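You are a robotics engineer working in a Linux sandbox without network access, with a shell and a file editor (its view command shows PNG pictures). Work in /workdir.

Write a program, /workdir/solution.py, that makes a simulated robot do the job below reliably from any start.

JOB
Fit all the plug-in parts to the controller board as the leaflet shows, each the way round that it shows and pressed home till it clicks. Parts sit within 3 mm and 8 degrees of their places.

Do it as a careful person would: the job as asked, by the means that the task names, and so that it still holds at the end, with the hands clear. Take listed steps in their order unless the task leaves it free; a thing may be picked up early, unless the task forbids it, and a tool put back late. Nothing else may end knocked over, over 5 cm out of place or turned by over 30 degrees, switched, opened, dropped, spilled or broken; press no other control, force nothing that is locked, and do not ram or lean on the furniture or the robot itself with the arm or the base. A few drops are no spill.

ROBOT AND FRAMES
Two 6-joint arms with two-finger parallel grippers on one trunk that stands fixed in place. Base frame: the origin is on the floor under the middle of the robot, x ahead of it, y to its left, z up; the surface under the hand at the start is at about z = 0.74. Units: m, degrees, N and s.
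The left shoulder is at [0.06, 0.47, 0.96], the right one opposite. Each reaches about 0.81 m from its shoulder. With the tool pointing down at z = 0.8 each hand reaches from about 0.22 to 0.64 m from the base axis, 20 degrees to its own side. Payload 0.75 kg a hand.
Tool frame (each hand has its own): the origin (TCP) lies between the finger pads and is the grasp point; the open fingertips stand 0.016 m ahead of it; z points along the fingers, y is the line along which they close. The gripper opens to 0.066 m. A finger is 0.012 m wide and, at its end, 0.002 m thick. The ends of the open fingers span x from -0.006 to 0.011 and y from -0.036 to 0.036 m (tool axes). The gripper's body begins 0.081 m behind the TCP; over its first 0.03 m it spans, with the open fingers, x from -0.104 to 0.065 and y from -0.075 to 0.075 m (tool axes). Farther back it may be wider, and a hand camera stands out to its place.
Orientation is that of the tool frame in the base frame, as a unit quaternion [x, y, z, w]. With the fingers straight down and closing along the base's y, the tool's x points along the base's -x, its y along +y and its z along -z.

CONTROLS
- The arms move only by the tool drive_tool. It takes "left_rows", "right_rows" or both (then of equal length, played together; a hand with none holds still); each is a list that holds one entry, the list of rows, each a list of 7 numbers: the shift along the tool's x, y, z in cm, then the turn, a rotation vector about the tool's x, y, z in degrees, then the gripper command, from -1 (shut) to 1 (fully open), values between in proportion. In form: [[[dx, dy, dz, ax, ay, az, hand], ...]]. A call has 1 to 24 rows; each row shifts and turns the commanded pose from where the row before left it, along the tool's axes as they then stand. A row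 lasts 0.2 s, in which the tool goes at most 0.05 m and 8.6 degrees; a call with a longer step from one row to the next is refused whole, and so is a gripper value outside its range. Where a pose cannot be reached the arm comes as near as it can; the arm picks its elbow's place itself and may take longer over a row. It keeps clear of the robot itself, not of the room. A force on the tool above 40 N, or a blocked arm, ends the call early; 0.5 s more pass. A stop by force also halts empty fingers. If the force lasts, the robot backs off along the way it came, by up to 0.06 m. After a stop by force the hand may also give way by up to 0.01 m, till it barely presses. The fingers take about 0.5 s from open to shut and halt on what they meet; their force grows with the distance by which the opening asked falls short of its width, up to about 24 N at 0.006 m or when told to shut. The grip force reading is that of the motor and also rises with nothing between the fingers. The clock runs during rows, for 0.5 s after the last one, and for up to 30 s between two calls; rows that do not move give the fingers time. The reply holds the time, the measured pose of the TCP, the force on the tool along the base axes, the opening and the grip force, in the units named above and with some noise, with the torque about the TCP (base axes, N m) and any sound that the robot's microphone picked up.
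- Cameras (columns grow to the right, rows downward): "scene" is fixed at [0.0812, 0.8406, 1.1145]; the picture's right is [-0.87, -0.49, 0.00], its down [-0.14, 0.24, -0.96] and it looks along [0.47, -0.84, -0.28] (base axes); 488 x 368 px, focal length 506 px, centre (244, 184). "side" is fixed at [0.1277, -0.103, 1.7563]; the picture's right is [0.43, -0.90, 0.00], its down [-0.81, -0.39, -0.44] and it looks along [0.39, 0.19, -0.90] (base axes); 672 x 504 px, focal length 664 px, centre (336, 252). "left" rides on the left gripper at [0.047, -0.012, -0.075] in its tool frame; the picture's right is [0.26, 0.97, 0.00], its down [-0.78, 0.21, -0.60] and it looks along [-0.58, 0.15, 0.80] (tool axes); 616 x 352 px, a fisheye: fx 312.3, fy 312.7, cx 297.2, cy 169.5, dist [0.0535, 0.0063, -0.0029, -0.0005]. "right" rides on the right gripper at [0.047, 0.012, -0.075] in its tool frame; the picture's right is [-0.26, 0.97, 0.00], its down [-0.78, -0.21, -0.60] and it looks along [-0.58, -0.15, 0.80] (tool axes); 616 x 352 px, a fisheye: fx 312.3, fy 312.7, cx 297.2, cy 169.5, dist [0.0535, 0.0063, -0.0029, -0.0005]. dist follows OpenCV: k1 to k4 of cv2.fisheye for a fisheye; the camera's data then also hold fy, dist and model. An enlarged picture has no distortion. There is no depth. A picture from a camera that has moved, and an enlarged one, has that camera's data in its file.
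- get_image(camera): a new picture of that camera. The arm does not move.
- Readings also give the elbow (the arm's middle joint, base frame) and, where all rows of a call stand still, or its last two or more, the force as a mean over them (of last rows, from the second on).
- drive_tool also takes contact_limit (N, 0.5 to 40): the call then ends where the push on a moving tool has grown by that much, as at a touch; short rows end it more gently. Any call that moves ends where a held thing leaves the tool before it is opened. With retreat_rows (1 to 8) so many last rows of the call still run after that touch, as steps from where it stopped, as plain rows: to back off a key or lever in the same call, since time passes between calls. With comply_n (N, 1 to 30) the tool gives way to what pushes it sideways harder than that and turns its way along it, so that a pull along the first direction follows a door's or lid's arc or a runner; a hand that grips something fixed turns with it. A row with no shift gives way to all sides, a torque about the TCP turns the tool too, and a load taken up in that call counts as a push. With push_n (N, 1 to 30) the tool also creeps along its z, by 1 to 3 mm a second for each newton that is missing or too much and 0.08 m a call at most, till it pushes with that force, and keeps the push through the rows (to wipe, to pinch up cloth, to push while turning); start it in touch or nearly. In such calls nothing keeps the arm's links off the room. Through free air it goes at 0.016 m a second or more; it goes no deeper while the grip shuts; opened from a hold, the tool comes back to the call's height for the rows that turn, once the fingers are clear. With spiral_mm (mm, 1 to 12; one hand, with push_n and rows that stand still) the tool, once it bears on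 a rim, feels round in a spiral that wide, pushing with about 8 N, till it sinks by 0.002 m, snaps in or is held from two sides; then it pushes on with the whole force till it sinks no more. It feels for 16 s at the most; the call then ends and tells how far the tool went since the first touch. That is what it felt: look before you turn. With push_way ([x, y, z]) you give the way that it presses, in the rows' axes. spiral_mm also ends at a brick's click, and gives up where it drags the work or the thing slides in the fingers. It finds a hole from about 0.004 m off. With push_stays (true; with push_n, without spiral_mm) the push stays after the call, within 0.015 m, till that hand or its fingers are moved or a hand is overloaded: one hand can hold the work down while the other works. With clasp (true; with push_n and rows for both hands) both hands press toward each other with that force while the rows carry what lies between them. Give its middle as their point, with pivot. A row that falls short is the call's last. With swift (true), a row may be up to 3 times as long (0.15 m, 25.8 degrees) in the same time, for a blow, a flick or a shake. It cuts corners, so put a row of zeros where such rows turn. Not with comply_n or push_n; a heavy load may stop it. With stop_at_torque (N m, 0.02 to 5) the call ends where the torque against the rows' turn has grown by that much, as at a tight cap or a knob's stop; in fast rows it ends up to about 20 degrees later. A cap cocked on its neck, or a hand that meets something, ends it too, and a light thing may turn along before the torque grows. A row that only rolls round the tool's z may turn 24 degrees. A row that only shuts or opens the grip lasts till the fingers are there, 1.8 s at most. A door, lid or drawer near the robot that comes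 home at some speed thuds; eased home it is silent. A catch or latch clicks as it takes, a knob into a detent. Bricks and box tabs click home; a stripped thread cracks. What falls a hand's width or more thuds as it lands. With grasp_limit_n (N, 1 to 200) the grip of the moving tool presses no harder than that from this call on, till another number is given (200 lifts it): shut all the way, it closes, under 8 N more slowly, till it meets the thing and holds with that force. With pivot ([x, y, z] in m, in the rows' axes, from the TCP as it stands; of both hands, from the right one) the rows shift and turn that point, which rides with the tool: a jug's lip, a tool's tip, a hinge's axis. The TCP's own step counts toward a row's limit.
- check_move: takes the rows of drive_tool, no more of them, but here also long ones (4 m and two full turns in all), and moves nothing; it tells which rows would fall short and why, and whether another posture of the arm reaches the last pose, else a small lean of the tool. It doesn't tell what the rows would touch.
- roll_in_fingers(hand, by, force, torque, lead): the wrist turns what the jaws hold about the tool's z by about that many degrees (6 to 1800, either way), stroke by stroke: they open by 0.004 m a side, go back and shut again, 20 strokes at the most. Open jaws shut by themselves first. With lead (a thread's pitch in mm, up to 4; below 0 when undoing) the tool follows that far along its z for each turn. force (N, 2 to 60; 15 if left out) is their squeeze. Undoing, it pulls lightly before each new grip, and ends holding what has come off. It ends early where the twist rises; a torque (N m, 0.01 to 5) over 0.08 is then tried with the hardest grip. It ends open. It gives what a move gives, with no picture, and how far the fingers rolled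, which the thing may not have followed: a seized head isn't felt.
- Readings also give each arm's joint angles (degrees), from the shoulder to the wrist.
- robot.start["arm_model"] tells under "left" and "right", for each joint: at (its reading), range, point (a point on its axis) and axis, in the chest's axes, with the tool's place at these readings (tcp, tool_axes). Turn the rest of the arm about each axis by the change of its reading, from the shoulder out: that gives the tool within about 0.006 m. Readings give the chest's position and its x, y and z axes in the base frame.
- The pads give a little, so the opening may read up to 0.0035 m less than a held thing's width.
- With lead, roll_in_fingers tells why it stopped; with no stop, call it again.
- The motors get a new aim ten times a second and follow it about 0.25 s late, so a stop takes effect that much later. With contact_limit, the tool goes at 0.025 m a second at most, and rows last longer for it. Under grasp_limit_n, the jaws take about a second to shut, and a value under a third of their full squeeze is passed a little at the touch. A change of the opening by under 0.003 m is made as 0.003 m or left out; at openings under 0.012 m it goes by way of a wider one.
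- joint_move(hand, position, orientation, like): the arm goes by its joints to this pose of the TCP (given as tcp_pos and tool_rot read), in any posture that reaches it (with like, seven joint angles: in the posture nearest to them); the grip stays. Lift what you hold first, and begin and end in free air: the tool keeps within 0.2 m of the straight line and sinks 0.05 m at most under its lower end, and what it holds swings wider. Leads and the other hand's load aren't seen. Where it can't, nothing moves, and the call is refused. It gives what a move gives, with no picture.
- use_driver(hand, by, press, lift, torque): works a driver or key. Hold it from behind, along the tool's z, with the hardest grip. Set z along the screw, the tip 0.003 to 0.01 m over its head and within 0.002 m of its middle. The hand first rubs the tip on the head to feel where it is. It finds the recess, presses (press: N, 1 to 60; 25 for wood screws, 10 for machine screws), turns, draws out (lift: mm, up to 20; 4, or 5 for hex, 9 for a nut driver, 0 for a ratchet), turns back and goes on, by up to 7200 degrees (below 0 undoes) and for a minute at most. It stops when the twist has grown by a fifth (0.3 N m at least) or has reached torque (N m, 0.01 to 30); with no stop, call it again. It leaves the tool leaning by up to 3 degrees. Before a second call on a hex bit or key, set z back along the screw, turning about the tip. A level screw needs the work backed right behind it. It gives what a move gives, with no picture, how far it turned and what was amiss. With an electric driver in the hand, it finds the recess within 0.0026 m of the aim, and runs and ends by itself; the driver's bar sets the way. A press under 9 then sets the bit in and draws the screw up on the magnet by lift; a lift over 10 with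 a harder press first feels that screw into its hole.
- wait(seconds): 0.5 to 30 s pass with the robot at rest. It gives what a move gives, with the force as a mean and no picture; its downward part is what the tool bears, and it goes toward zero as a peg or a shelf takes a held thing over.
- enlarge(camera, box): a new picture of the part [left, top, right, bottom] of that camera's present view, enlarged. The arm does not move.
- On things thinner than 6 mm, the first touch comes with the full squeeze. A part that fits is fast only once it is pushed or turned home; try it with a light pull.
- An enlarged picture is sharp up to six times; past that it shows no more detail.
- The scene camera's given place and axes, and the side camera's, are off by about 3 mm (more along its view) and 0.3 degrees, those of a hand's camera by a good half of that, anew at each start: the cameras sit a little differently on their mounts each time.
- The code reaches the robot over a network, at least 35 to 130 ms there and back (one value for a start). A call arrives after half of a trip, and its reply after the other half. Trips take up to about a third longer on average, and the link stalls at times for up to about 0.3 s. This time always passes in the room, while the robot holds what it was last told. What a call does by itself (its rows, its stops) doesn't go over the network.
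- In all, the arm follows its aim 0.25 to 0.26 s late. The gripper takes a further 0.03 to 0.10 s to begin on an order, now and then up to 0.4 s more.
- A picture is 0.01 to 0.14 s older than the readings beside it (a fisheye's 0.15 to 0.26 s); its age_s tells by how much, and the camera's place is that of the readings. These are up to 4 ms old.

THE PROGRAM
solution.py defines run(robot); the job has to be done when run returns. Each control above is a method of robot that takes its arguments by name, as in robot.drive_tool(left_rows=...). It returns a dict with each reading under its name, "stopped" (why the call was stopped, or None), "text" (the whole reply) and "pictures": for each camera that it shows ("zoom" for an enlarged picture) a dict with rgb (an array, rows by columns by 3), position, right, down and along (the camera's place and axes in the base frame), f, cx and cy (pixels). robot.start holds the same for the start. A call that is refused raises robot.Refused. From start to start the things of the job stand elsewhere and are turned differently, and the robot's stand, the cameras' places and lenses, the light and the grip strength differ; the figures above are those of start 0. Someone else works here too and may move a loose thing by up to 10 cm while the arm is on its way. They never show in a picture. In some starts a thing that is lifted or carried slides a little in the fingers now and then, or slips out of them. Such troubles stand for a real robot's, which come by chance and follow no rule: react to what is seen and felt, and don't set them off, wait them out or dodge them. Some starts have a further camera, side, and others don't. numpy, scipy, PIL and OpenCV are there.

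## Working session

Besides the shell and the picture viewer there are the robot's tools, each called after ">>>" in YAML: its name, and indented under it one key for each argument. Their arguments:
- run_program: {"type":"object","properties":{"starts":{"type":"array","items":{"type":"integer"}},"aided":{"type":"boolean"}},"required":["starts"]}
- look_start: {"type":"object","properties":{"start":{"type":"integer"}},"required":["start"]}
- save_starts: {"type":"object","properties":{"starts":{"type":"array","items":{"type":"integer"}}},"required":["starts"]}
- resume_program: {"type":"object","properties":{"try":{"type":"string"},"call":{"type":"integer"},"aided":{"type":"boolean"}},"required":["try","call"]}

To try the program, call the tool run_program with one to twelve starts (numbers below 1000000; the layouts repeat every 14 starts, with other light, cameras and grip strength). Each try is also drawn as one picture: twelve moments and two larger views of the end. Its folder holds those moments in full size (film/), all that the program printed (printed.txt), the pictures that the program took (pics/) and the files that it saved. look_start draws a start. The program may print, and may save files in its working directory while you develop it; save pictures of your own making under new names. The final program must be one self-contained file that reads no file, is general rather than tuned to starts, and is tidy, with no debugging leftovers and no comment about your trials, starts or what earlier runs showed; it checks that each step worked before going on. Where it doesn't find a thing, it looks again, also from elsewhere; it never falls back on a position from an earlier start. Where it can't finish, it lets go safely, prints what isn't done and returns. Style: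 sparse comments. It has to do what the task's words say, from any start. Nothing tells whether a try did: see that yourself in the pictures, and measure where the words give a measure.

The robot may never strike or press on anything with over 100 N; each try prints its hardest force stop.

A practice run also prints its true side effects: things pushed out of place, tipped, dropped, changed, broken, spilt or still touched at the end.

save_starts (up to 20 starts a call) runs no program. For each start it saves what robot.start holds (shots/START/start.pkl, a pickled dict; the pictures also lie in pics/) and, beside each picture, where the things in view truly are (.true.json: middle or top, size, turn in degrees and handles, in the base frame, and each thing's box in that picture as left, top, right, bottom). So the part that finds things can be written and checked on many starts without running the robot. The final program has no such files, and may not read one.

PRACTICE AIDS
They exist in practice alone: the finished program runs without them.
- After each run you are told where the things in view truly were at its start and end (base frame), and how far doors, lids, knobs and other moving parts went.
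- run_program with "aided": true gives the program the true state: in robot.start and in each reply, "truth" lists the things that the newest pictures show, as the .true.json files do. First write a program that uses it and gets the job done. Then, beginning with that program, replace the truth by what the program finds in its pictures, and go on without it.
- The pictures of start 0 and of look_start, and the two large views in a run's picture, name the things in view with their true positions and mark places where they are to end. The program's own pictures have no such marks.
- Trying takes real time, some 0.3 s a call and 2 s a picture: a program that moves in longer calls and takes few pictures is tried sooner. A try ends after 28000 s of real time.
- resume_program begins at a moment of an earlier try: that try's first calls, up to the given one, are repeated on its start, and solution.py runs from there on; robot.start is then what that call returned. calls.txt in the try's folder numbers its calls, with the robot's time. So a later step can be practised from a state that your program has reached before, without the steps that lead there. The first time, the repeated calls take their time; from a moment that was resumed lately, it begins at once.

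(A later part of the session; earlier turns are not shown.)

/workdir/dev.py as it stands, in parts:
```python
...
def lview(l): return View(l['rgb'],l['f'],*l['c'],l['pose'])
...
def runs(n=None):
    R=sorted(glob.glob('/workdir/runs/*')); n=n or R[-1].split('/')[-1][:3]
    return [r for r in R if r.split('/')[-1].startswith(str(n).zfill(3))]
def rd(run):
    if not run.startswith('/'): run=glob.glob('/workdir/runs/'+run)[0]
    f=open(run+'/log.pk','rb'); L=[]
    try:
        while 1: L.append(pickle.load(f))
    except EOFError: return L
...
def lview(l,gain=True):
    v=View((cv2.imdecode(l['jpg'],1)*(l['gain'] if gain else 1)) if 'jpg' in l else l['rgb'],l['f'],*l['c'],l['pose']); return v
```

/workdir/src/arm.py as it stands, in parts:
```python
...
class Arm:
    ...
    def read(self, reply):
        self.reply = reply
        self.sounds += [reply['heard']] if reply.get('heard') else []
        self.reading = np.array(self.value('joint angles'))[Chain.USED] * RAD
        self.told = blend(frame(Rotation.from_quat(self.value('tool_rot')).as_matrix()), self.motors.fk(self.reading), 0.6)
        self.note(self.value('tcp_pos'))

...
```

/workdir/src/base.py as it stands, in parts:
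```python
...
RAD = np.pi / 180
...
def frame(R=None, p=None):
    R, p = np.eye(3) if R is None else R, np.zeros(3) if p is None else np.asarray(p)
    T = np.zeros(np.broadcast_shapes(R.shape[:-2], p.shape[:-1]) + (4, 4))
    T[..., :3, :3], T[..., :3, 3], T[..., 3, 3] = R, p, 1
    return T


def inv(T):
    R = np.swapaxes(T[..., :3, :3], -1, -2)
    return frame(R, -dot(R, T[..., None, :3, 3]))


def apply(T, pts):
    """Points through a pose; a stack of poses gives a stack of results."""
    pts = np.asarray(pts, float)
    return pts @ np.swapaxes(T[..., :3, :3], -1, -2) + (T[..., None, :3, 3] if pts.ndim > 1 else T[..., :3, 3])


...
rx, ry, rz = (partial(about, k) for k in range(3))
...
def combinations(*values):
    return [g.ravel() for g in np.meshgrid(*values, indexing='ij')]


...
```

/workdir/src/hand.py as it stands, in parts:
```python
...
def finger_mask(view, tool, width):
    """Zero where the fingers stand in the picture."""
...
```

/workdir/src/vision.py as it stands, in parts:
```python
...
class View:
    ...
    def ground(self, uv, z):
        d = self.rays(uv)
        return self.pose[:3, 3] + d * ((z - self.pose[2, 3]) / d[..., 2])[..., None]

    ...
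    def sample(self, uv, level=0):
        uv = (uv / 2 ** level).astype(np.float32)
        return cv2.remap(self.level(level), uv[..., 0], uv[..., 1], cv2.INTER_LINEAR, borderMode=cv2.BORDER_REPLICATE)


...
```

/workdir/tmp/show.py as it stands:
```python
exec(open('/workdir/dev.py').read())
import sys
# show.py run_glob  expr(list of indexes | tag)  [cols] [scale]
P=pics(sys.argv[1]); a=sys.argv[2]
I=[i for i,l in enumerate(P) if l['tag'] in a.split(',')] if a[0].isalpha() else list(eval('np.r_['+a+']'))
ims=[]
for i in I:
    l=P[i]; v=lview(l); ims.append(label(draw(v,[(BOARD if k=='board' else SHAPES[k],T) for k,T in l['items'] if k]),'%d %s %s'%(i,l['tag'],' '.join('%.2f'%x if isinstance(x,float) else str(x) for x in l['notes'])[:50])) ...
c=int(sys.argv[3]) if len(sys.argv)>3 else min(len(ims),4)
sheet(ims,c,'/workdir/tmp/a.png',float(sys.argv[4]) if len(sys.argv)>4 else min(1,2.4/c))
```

```bash
cd /workdir && R=$(ls -d runs/* | tail -1); cut -c1-200 $R/out.txt | tr '\n' ';'; python3 tmp/show.py $(basename $R) board,survey 7 .36
```

```text
   6.2 #0 board right 0.50;  12.6 #1 sight left 0.61;  17.5 #2 sight left 0.60;  20.6 #3 sight left 0.60;  24.5 #4 sight left 0.56;  29.6 #5 sight left 0.57;  32.7 #6 sight left 0.60;  39.3 #7 sight right 0.56;  43.8 #8 sight right 0.44;  47.0 #9 sight right 0.49;  50.7 #10 sight right 0.52;  55.8 #11 sight right 0.61;  58.9 #12 sight right 0.60;  58.9 board [530.81  18.65 752.  ] 131.37 [ -5.53  -3.41   3.69  -1.36  -6.6  -40.75];  62.4 #13 survey right;  64.4 #14 survey right;  66.5 #15 survey right;  68.7 #16 survey right;  70.8 #17 survey right;  72.6 #18 survey right;  74.5 #19 survey right;  76.5 #20 survey right;  78.4 #21 survey right;  84.0 #22 survey left;  85.9 #23 survey left;  87.9 #24 survey left;  89.8 #25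 survey left;  92.0 #26 survey left;  93.9 #27 survey left;  95.8 #28 survey left;  97.8 #29 survey left;  99.9 #30 survey left;  99.9 cpu 4.34;
```

View /workdir/tmp/a.png

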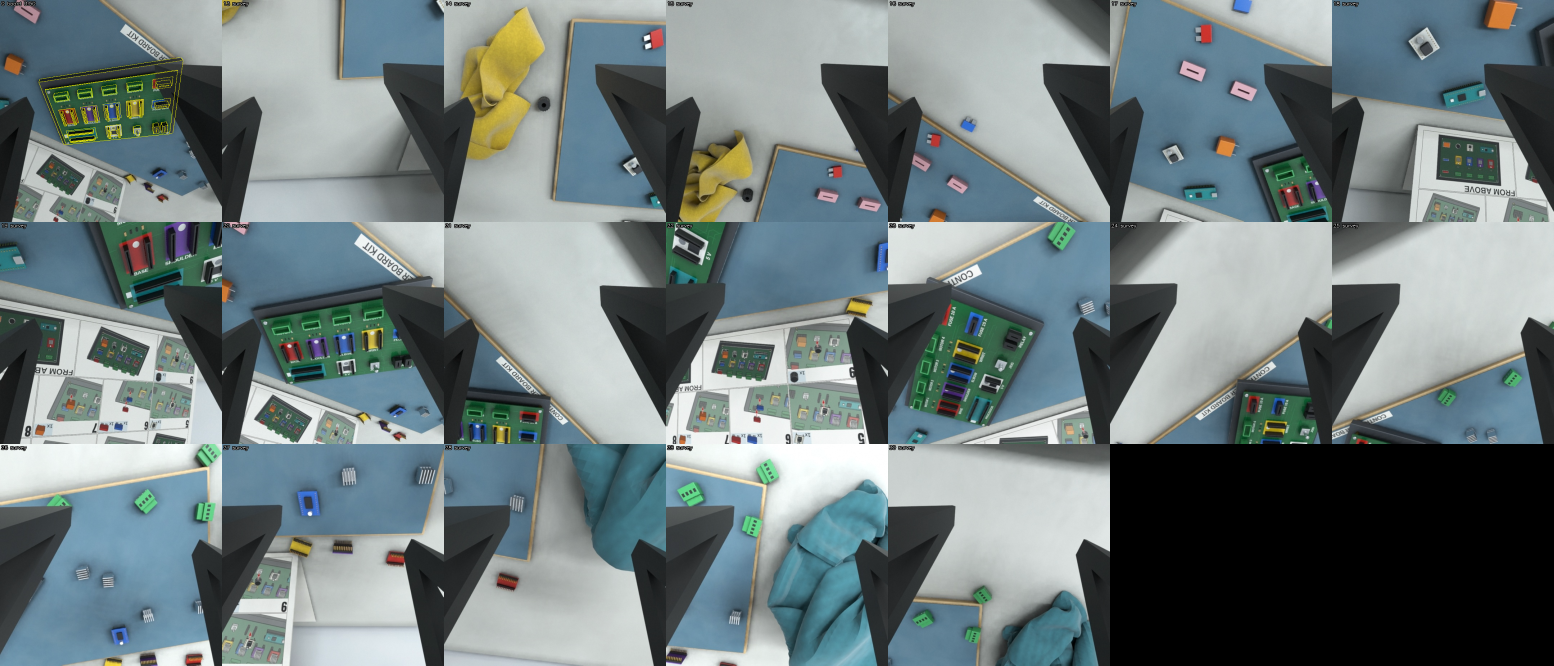

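>>> run_program:
  starts: [15,19,23,26,27]
  aided: true

```text
start 15: the program ran to its end; ended at 92 s after 67 calls; force stops 0; side effects: none; picture: runs/025_start15/film.png
truly, at the start (base frame, m): controller board middle [0.562, 0.027, 0.772], turned -90.0 degrees; red driver module middle [0.711, 0.335, 0.747], turned -16.0 degrees; heat sink middle [0.65, 0.409, 0.748], turned -34.0 degrees; green terminal plug middle [0.455, 0.256, 0.758], turned -69.0 degrees; purple driver module middle [0.517, 0.366, 0.759], turned -84.0 degrees; heat sink middle [0.528, 0.414, 0.747], turned 78.0 degrees; green terminal plug middle [0.436, 0.006, 0.758], turned 4.0 degrees; blue driver module middle [0.556, 0.249, 0.759], turned 116.0 degrees; heat sink middle [0.515, 0.228, 0.76], turned 152.0 degrees; green terminal plug middle [0.455, 0.337, 0.758], turned -72.0 degrees; yellow driver module middle [0.676, 0.227, 0.759], turned 158.0 degrees; heat sink middle [0.596, 0.251, 0.76], turned -119.0 degrees; green terminal plug middle [0.376, 0.343, 0.746], turned -98.0 degrees; teal processor module middle [0.561, -0.16, 0.759], turned -163.0 degrees; white regulator module middle [0.63, -0.268, 0.761], turned -88.0 degrees; orange relay middle [0.669, -0.15, 0.76], turned -5.0 degrees
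truly, at the end (base frame, m): controller board middle [0.562, 0.027, 0.772], turned -90.0 degrees; red driver module middle [0.711, 0.335, 0.747], turned -16.0 degrees; heat sink middle [0.65, 0.409, 0.748], turned -34.0 degrees; green terminal plug middle [0.455, 0.256, 0.758], turned -69.0 degrees; purple driver module middle [0.517, 0.366, 0.759], turned -84.0 degrees; heat sink middle [0.528, 0.414, 0.747], turned 78.0 degrees; green terminal plug middle [0.436, 0.006, 0.758], turned 4.0 degrees; blue driver module middle [0.556, 0.249, 0.759], turned 116.0 degrees; heat sink middle [0.515, 0.228, 0.76], turned 152.0 degrees; green terminal plug middle [0.455, 0.337, 0.758], turned -72.0 degrees; yellow driver module middle [0.676, 0.227, 0.759], turned 158.0 degrees; heat sink middle [0.596, 0.251, 0.76], turned -119.0 degrees; green terminal plug middle [0.376, 0.343, 0.746], turned -98.0 degrees; teal processor module middle [0.561, -0.16, 0.759], turned -163.0 degrees; white regulator module middle [0.63, -0.268, 0.761], turned -88.0 degrees; orange relay middle [0.669, -0.15, 0.76], turned -5.0 degrees

start 19: the program ran to its end; ended at 92 s after 67 calls; force stops 0; side effects: none; picture: runs/025_start19/film.png
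truly, at the start (base frame, m): controller board middle [0.522, 0.015, 0.772], turned 18.0 degrees; red driver module middle [0.635, 0.303, 0.759], turned 133.0 degrees; heat sink middle [0.561, 0.414, 0.747], turned -174.0 degrees; green terminal plug middle [0.431, 0.16, 0.758], turned 122.0 degrees; purple driver module middle [0.533, 0.307, 0.759], turned 165.0 degrees; heat sink middle [0.572, 0.275, 0.76], turned -54.0 degrees; green terminal plug middle [0.477, 0.374, 0.758], turned -8.0 degrees; blue driver module middle [0.669, 0.208, 0.759], turned -5.0 degrees; heat sink middle [0.601, 0.164, 0.76], turned -84.0 degrees; green terminal plug middle [0.424, 0.339, 0.758], turned -106.0 degrees; yellow driver module middle [0.555, 0.181, 0.759], turned -110.0 degrees; heat sink middle [0.511, 0.192, 0.76], turned 19.0 degrees; green terminal plug middle [0.431, 0.197, 0.758], turned 145.0 degrees; teal processor module middle [0.671, -0.142, 0.759], turned -39.0 degrees; white regulator module middle [0.551, -0.268, 0.761], turned 70.0 degrees; orange relay middle [0.554, -0.178, 0.76], turned 92.0 degrees
truly, at the end (base frame, m): controller board middle [0.522, 0.015, 0.772], turned 18.0 degrees; red driver module middle [0.635, 0.303, 0.759], turned 133.0 degrees; heat sink middle [0.561, 0.414, 0.747], turned -174.0 degrees; green terminal plug middle [0.431, 0.16, 0.758], turned 122.0 degrees; purple driver module middle [0.533, 0.307, 0.759], turned 165.0 degrees; heat sink middle [0.572, 0.275, 0.76], turned -54.0 degrees; green terminal plug middle [0.477, 0.374, 0.758], turned -8.0 degrees; blue driver module middle [0.669, 0.208, 0.759], turned -5.0 degrees; heat sink middle [0.601, 0.164, 0.76], turned -84.0 degrees; green terminal plug middle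 [0.424, 0.339, 0.758], turned -106.0 degrees; yellow driver module middle [0.555, 0.181, 0.759], turned -110.0 degrees; heat sink middle [0.511, 0.192, 0.76], turned 19.0 degrees; green terminal plug middle [0.431, 0.197, 0.758], turned 145.0 degrees; teal processor module middle [0.671, -0.142, 0.759], turned -39.0 degrees; white regulator module middle [0.551, -0.268, 0.761], turned 70.0 degrees; orange relay middle [0.554, -0.178, 0.76], turned 92.0 degrees

start 23: the program ran to its end; ended at 98 s after 68 calls; force stops 0; side effects: none; picture: runs/025_start23/film.png
truly, at the start (base frame, m): controller board middle [0.576, 0.049, 0.772], turned -178.0 degrees; red driver module middle [0.575, 0.305, 0.759], turned 111.0 degrees; heat sink middle [0.666, 0.384, 0.76], turned 178.0 degrees; green terminal plug middle [0.466, 0.27, 0.758], turned 155.0 degrees; purple driver module middle [0.626, 0.376, 0.759], turned 102.0 degrees; heat sink middle [0.514, 0.256, 0.76], turned -130.0 degrees; green terminal plug middle [0.348, 0.356, 0.746], turned -147.0 degrees; blue driver module middle [0.586, -0.084, 0.759], turned -174.0 degrees; heat sink middle [0.649, 0.192, 0.76], turned -1.0 degrees; green terminal plug middle [0.425, 0.238, 0.758], turned -165.0 degrees; yellow driver module middle [0.602, 0.176, 0.759], turned 73.0 degrees; heat sink middle [0.606, 0.239, 0.76], turned -170.0 degrees; green terminal plug middle [0.435, 0.319, 0.758], turned 171.0 degrees; teal processor module middle [0.559, -0.151, 0.759], turned 6.0 degrees; white regulator module middle [0.721, -0.211, 0.749], turned 171.0 degrees; orange relay middle [0.502, -0.12, 0.76], turned 133.0 degrees
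truly, at the end (base frame, m): controller board middle [0.576, 0.049, 0.772], turned -178.0 degrees; red driver module middle [0.575, 0.305, 0.759], turned 111.0 degrees; heat sink middle [0.666, 0.384, 0.76], turned 178.0 degrees; green terminal plug middle [0.466, 0.27, 0.758], turned 155.0 degrees; purple driver module middle [0.626, 0.376, 0.759], turned 102.0 degrees; heat sink middle [0.514, 0.256, 0.76], turned -130.0 degrees; green terminal plug middle [0.348, 0.356, 0.746], turned -147.0 degrees; blue driver module middle [0.586, -0.084, 0.759], turned -174.0 degrees; heat sink middle [0.649, 0.192, 0.76], turned -1.0 degrees; green terminal plug middle [0.425, 0.238, 0.758], turned -165.0 degrees; yellow driver module middle [0.602, 0.176, 0.759], turned 73.0 degrees; heat sink middle [0.606, 0.239, 0.76], turned -170.0 degrees; green terminal plug middle [0.435, 0.319, 0.758], turned 171.0 degrees; teal processor module middle [0.559, -0.151, 0.759], turned 6.0 degrees; white regulator module middle [0.721, -0.211, 0.749], turned 171.0 degrees; orange relay middle [0.502, -0.12, 0.76], turned 133.0 degrees

start 26: the program ran to its end; ended at 93 s after 67 calls; force stops 0; side effects: none; picture: runs/025_start26/film.png
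truly, at the start (base frame, m): controller board middle [0.55, -0.009, 0.772], turned 173.0 degrees; red driver module middle [0.708, 0.265, 0.747], turned -51.0 degrees; heat sink middle [0.52, 0.299, 0.76], turned 27.0 degrees; green terminal plug middle [0.446, 0.301, 0.758], turned -97.0 degrees; purple driver module middle [0.527, 0.361, 0.759], turned -22.0 degrees; heat sink middle [0.602, 0.286, 0.76], turned 84.0 degrees; green terminal plug middle [0.265, 0.347, 0.746], turned 0.0 degrees; blue driver module middle [0.515, 0.122, 0.759], turned -16.0 degrees; heat sink middle [0.579, 0.229, 0.76], turned -101.0 degrees; green terminal plug middle [0.441, 0.116, 0.758], turned 106.0 degrees; yellow driver module middle [0.589, 0.141, 0.759], turned 167.0 degrees; heat sink middle [0.528, 0.186, 0.76], turned 105.0 degrees; green terminal plug middle [0.45, 0.154, 0.758], turned 165.0 degrees; teal processor module middle [0.52, -0.162, 0.759], turned 29.0 degrees; white regulator module middle [0.723, -0.269, 0.749], turned -160.0 degrees; orange relay middle [0.58, -0.172, 0.76], turned -177.0 degrees
truly, at the end (base frame, m): controller board middle [0.55, -0.009, 0.772], turned 173.0 degrees; red driver module middle [0.708, 0.265, 0.747], turned -51.0 degrees; heat sink middle [0.52, 0.299, 0.76], turned 27.0 degrees; green terminal plug middle [0.446, 0.301, 0.758], turned -97.0 degrees; purple driver module middle [0.527, 0.361, 0.759], turned -22.0 degrees; heat sink middle [0.602, 0.286, 0.76], turned 84.0 degrees; green terminal plug middle [0.265, 0.347, 0.746], turned 0.0 degrees; blue driver module middle [0.515, 0.122, 0.759], turned -16.0 degrees; heat sink middle [0.579, 0.229, 0.76], turned -101.0 degrees; green terminal plug middle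 [0.441, 0.116, 0.758], turned 106.0 degrees; yellow driver module middle [0.589, 0.141, 0.759], turned 167.0 degrees; heat sink middle [0.528, 0.186, 0.76], turned 105.0 degrees; green terminal plug middle [0.45, 0.154, 0.758], turned 165.0 degrees; teal processor module middle [0.52, -0.162, 0.759], turned 29.0 degrees; white regulator module middle [0.723, -0.269, 0.749], turned -160.0 degrees; orange relay middle [0.58, -0.172, 0.76], turned -177.0 degrees

start 27: the program ran to its end; ended at 94 s after 67 calls; force stops 0; side effects: none; picture: runs/025_start27/film.png
truly, at the start (base frame, m): controller board middle [0.559, 0.03, 0.772], turned -90.0 degrees; red driver module middle [0.533, 0.394, 0.759], turned 131.0 degrees; heat sink middle [0.573, 0.313, 0.76], turned -24.0 degrees; green terminal plug middle [0.447, 0.145, 0.758], turned 106.0 degrees; purple driver module middle [0.686, 0.403, 0.754], turned -38.0 degrees; heat sink middle [0.605, 0.389, 0.76], turned -137.0 degrees; green terminal plug middle [0.424, 0.08, 0.758], turned 144.0 degrees; blue driver module middle [0.678, 0.16, 0.759], turned 140.0 degrees; heat sink middle [0.54, 0.232, 0.76], turned 145.0 degrees; green terminal plug middle [0.382, -0.024, 0.75], turned -107.0 degrees; yellow driver module middle [0.668, 0.074, 0.759], turned 94.0 degrees; heat sink middle [0.601, 0.174, 0.76], turned -75.0 degrees; green terminal plug middle [0.44, 0.239, 0.758], turned -117.0 degrees; teal processor module middle [0.511, -0.116, 0.759], turned -10.0 degrees; white regulator module middle [0.588, -0.296, 0.761], turned -77.0 degrees; orange relay middle [0.688, -0.179, 0.76], turned -88.0 degrees
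truly, at the end (base frame, m): controller board middle [0.559, 0.03, 0.772], turned -90.0 degrees; red driver module middle [0.533, 0.394, 0.759], turned 131.0 degrees; heat sink middle [0.573, 0.313, 0.76], turned -24.0 degrees; green terminal plug middle [0.447, 0.145, 0.758], turned 106.0 degrees; purple driver module middle [0.686, 0.403, 0.754], turned -38.0 degrees; heat sink middle [0.605, 0.389, 0.76], turned -137.0 degrees; green terminal plug middle [0.424, 0.08, 0.758], turned 144.0 degrees; blue driver module middle [0.678, 0.16, 0.759], turned 140.0 degrees; heat sink middle [0.54, 0.232, 0.76], turned 145.0 degrees; green terminal plug middle [0.382, -0.024, 0.75], turned -107.0 degrees; yellow driver module middle [0.668, 0.074, 0.759], turned 94.0 degrees; heat sink middle [0.601, 0.174, 0.76], turned -75.0 degrees; green terminal plug middle [0.44, 0.239, 0.758], turned -117.0 degrees; teal processor module middle [0.511, -0.116, 0.759], turned -10.0 degrees; white regulator module middle [0.588, -0.296, 0.761], turned -77.0 degrees; orange relay middle [0.688, -0.179, 0.76], turned -88.0 degrees
```

```bash
cd /workdir && for R in runs/025_*; do grep -v survey $R/out.txt | awk '{printf "%s ", $NF}'; echo; done; cat > tmp/c.py <<'E'
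exec(open('dev.py').read())
np.set_printoptions(precision=2)
for r in runs(24)+runs(25):
    L=rd(r); B=[l for l in L if 'board' in l][0]['board']; tb=L[-1]['start'][0]; W=B@inv(frame(rz(tb['yaw']*RAD),[*tb['centre'][:2],.752]))
    o={}
    for l in L:
        if l.get('tag')=='survey':
            v=lview(l); m=finger_mask(v,l['tool'],l['width']); uv=np.stack(combinations(*[np.arange(5,610,6.)]*2),1); p=apply(inv(W),v.ground(uv,.752)); c=v.sample(uv[None])[0]; ok=m[uv[:,1].astype(int),uv[:,0].astype(int)]>0
            mat=ok&(abs(p[:,0]-.55)<.125)&(abs(p[:,1]-.03)<.35)&(abs(p[:,1]-.02)>.14); tab=ok&(abs(p[:,0]-.31)<.08)&(abs(p[:,1])<.35)
            for n,k in (('mat',mat),('tab',tab)):
                if k.sum()>500: o.setdefault((l['arm'][0],n),[]).append(np.median(c[k],0))
    print(r[-7:],*['%s%s %s %.0f..%.0f'%(*k,np.mean([x/x[1] for x in a],0)[[0,2]],min(x[1] for x in a),max(x[1] for x in a)) for k,a in sorted(o.items())])
E
python3 tmp/c.py
```

```text
0.59 0.64 0.57 0.56 0.58 0.58 0.60 0.59 0.47 0.56 0.59 0.67 0.61 -20.36] 3.91 
0.56 0.60 0.54 0.61 0.56 0.56 0.57 0.56 0.42 0.49 0.50 0.62 0.62 -31.41] 4.04 
0.50 0.61 0.62 0.64 0.57 0.61 0.64 0.54 0.40 0.49 0.50 0.56 0.57 -45.73] 3.96 
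0.55 0.59 0.58 0.60 0.54 0.57 0.60 0.56 0.40 0.46 0.47 0.56 0.57 33.08] 4.03 
0.57 0.64 0.60 0.60 0.57 0.61 0.65 0.60 0.40 0.47 0.55 0.65 0.62 62.23] 3.95 
_start8 lmat [0.74 1.15] 125..150 ltab [0.97 0.99] 203..244 rmat [0.73 1.16] 104..134 rtab [0.96 0.99] 189..212
start15 lmat [0.77 1.16] 122..140 ltab [0.99 0.99] 201..229 rmat [0.77 1.12] 116..165 rtab [0.99 0.96] 197..247
start19 lmat [0.76 1.08] 130..167 ltab [1.   0.94] 234..254 rmat [0.77 1.12] 113..157 rtab [1.   0.96] 195..254
start23 lmat [0.76 1.13] 99..140 ltab [1.   0.97] 200..226 rmat [0.75 1.12] 123..150 rtab [0.98 0.97] 210..254
start26 lmat [0.7  1.13] 128..150 ltab [0.92 0.97] 219..238 rmat [0.81 1.07] 121..154 rtab [1.03 0.92] 201..255
start27 lmat [0.76 1.14] 93..143 ltab [0.98 0.99] 191..220 rmat [0.81 1.09] 102..154 rtab [1.04 0.94] 202..250
```

```bash
cd /workdir && cat mk.sh && wc -l src/*.py exp/*.py dev.py && cat src/base.py
```

```text
#!/bin/bash
cd /workdir; cat src/base.py src/vision.py src/models.py src/search.py src/hand.py src/arm.py src/plan.py src/table.py src/job.py "$@" > /workdir/solution.py && python3 -m py_compile /workdir/solution.py
  245 src/arm.py
  163 src/base.py
   70 src/hand.py
  108 src/job.py
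   93 src/models.py
  131 src/plan.py
  109 src/search.py
   29 src/table.py
  271 src/vision.py
   31 exp/bundle.py
   67 exp/devarm.py
   21 exp/devlog.py
   22 exp/e1.py
   14 exp/e10.py
   29 exp/e11.py
   26 exp/e12.py
   17 exp/e13.py
   14 exp/e14.py
    9 exp/e2.py
    9 exp/e3.py
   31 exp/e4.py
   15 exp/e5.py
   18 exp/e6.py
   18 exp/e7.py
   16 exp/e8.py
   14 exp/e9.py
  123 exp/lab.py
   48 exp/pmodels.py
    5 exp/wrap.py
   56 dev.py
 1822 total
from functools import cache, lru_cache, partial
from itertools import pairwise

import cv2
import numpy as np
from scipy.spatial.transform import Rotation

RAD = np.pi / 180
X, Y, Z = np.eye(3)


def unit(v):
    v = np.asarray(v, float)
    return v / np.linalg.norm(v)


def cross(a, b):
    return np.stack([a[..., 1] * b[..., 2] - a[..., 2] * b[..., 1], a[..., 2] * b[..., 0] - a[..., 0] * b[..., 2],
                     a[..., 0] * b[..., 1] - a[..., 1] * b[..., 0]], -1)


def dot(a, b):
    return np.einsum('...i,...i->...', a, b)


def units(a):
    return a / (np.sqrt(dot(a, a))[..., None] + 1e-12)


def rot(v):
    return cv2.Rodrigues(np.asarray(v, float))[0]


def rotvec(R):
    return Rotation.from_matrix(R[:3, :3]).as_rotvec()


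def frame(R=None, p=None):
    R, p = np.eye(3) if R is None else R, np.zeros(3) if p is None else np.asarray(p)
    T = np.zeros(np.broadcast_shapes(R.shape[:-2], p.shape[:-1]) + (4, 4))
    T[..., :3, :3], T[..., :3, 3], T[..., 3, 3] = R, p, 1
    return T


def inv(T):
    R = np.swapaxes(T[..., :3, :3], -1, -2)
    return frame(R, -dot(R, T[..., None, :3, 3]))


def apply(T, pts):
    """Points through a pose; a stack of poses gives a stack of results."""
    pts = np.asarray(pts, float)
    return pts @ np.swapaxes(T[..., :3, :3], -1, -2) + (T[..., None, :3, 3] if pts.ndim > 1 else T[..., :3, 3])


def shifted(T, d):
    return frame(None, d) @ T


def about(k, a):
    """Turns about the axis k, for one angle or an array of them."""
    R = np.zeros(np.shape(a) + (3, 3))
    i, j = (k + 1) % 3, (k + 2) % 3
    R[..., k, k], R[..., i, i], R[..., j, j], R[..., j, i], R[..., i, j] = 1, np.cos(a), np.cos(a), np.sin(a), -np.sin(a)
    return R


rx, ry, rz = (partial(about, k) for k in range(3))


def ramp(x):
    return np.clip(x, 0, 1)


def combinations(*values):
    return [g.ravel() for g in np.meshgrid(*values, indexing='ij')]


def wrap(a):
    return (a + np.pi) % (2 * np.pi) - np.pi


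def blend(A, B, t):
    R = A[:3, :3] @ rot(t * rotvec(A[:3, :3].T @ B[:3, :3]))
    return frame(R, A[:3, 3] + t * (B[:3, 3] - A[:3, 3]))


def gap(A, B):
    return np.linalg.norm(A[:3, 3] - B[:3, 3]), np.linalg.norm(rotvec(A[:3, :3].T @ B[:3, :3]))


class Chain:
    """Kinematics of one arm; q is waist, shoulder, elbow, forearm roll, wrist pitch, wrist roll."""
    USED = [0, 1, 3, 4, 5, 6]
    TOOL = ry(np.pi / 2)

    def __init__(self, model, chest):
        pts, axes = np.array(model['point']), np.array(model['axis'])
        mirror = np.sign(axes[0][2])
        self.signs = np.array([mirror, 1, 1, mirror, 1, mirror])
        self.limits = np.array(model['range'])[self.USED] * RAD
        self.shoulder = pts[1] + chest
        self.stand, self.offset = np.eye(4), np.zeros(6)
        upper = pts[3] - pts[1]
        self.l1 = np.linalg.norm(upper)
        self.l2 = np.linalg.norm(pts[5] - pts[3])
        self.l3 = np.linalg.norm(np.array(model['tcp']) - pts[5])
        self.bend = np.arccos(upper[2] / self.l1) - model['at'][1] * RAD

    def links(self, q):
        a = np.moveaxis(q * self.signs, -1, 0)
        R1 = rz(a[0])
        elbow = self.shoulder + self.l1 * (R1 @ ry(a[1] + self.bend))[..., 2]
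        R3 = R1 @ ry(a[1] + a[2] - np.pi / 2)
        wrist = elbow + self.l2 * R3[..., 0]
        R = R3 @ rx(a[3]) @ ry(a[4]) @ rx(a[5]) @ self.TOOL
        return apply(self.stand, elbow), apply(self.stand, wrist), self.stand @ frame(R, wrist + self.l3 * R[..., 2])

    def fk(self, q):
        return self.links(q)[2]

    def solve(self, T):
        """Postures for one tool pose or a stack of them, and the strain of each (inf: out of reach)."""
        T = inv(self.stand) @ T
        w = T[..., :3, 3] - self.l3 * T[..., :3, 2] - self.shoulder
        span = np.linalg.norm(w, axis=-1)
        d = np.clip(span, 0.1, self.l1 + self.l2 - 1e-5)
        waist = np.arctan2(w[..., 1], w[..., 0])
        drop = np.arctan2(np.hypot(w[..., 0], w[..., 1]), w[..., 2])
        upper = drop - np.arccos((self.l1 ** 2 + d * d - self.l2 ** 2) / (2 * self.l1 * d))
        fore = drop + np.arccos((self.l2 ** 2 + d * d - self.l1 ** 2) / (2 * self.l2 * d))
        M = np.swapaxes(rz(waist) @ ry(fore - np.pi / 2), -1, -2) @ T[..., :3, :3] @ self.TOOL.T
        q = np.stack([waist, upper - self.bend, fore - upper + self.bend, np.arctan2(M[..., 1, 0], -M[..., 2, 0]),
                      np.arccos(np.clip(M[..., 0, 0], -1, 1)), np.arctan2(M[..., 0, 1], M[..., 0, 2])], -1) * self.signs
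        slack = np.minimum(q - self.offset - self.limits[:, 0], self.limits[:, 1] - q + self.offset) / RAD
        others = np.delete(slack, 1, -1).min(-1)
        stretch = 1 - (self.l1 + self.l2 - span) / 0.055
        strain = 2 * ramp(stretch) ** 3 + 3 * ramp(1 - slack[..., 1] / 9) ** 2 + 2 * ramp(1 - others / 16) ** 2 + \
            3 * ramp(1 - q[..., 4] / (32 * RAD)) ** 2
        ok = (stretch < 0.955) & (span > 0.2) & (others > 5) & (slack[..., 1] > 0) & (q[..., 4] > 9 * RAD)
        return q, np.where(ok, strain, np.inf)

    def ik(self, T):
        return self.solve(T)[0]

    def axes(self, q):
        """Each joint's axis, and a point on it."""
        a = q * self.signs
        elbow, wrist, T = self.links(q)
        R1 = rz(a[0])
        R4 = R1 @ ry(a[1] + a[2] - np.pi / 2) @ rx(a[3])
        axes = np.array([Z, R1[:, 1], R1[:, 1], R4[:, 0], R4[:, 1], T[:3, 2]]) * self.signs[:, None]
        return axes, np.array([self.shoulder, self.shoulder, elbow, wrist, wrist, wrist]), T

    def jacobian(self, q):
        axes, points, T = self.axes(q)
        return np.vstack([cross(axes, T[:3, 3] - points).T, axes.T])

    def load(self, q):
        """Rough torque of the arm's own weight on each joint."""
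        axes, p, T = self.axes(q)
        masses = ((0.8, 0.3 * p[1] + 0.7 * p[2], 2), (0.75, 0.45 * p[2] + 0.55 * p[3], 3), (0.95, apply(T, [-0.01, 0, -0.115]), 6))
        return sum(m * -9.81 * cross(axes, c - p)[:, 2] * (np.arange(6) < n) for m, c, n in masses)
```

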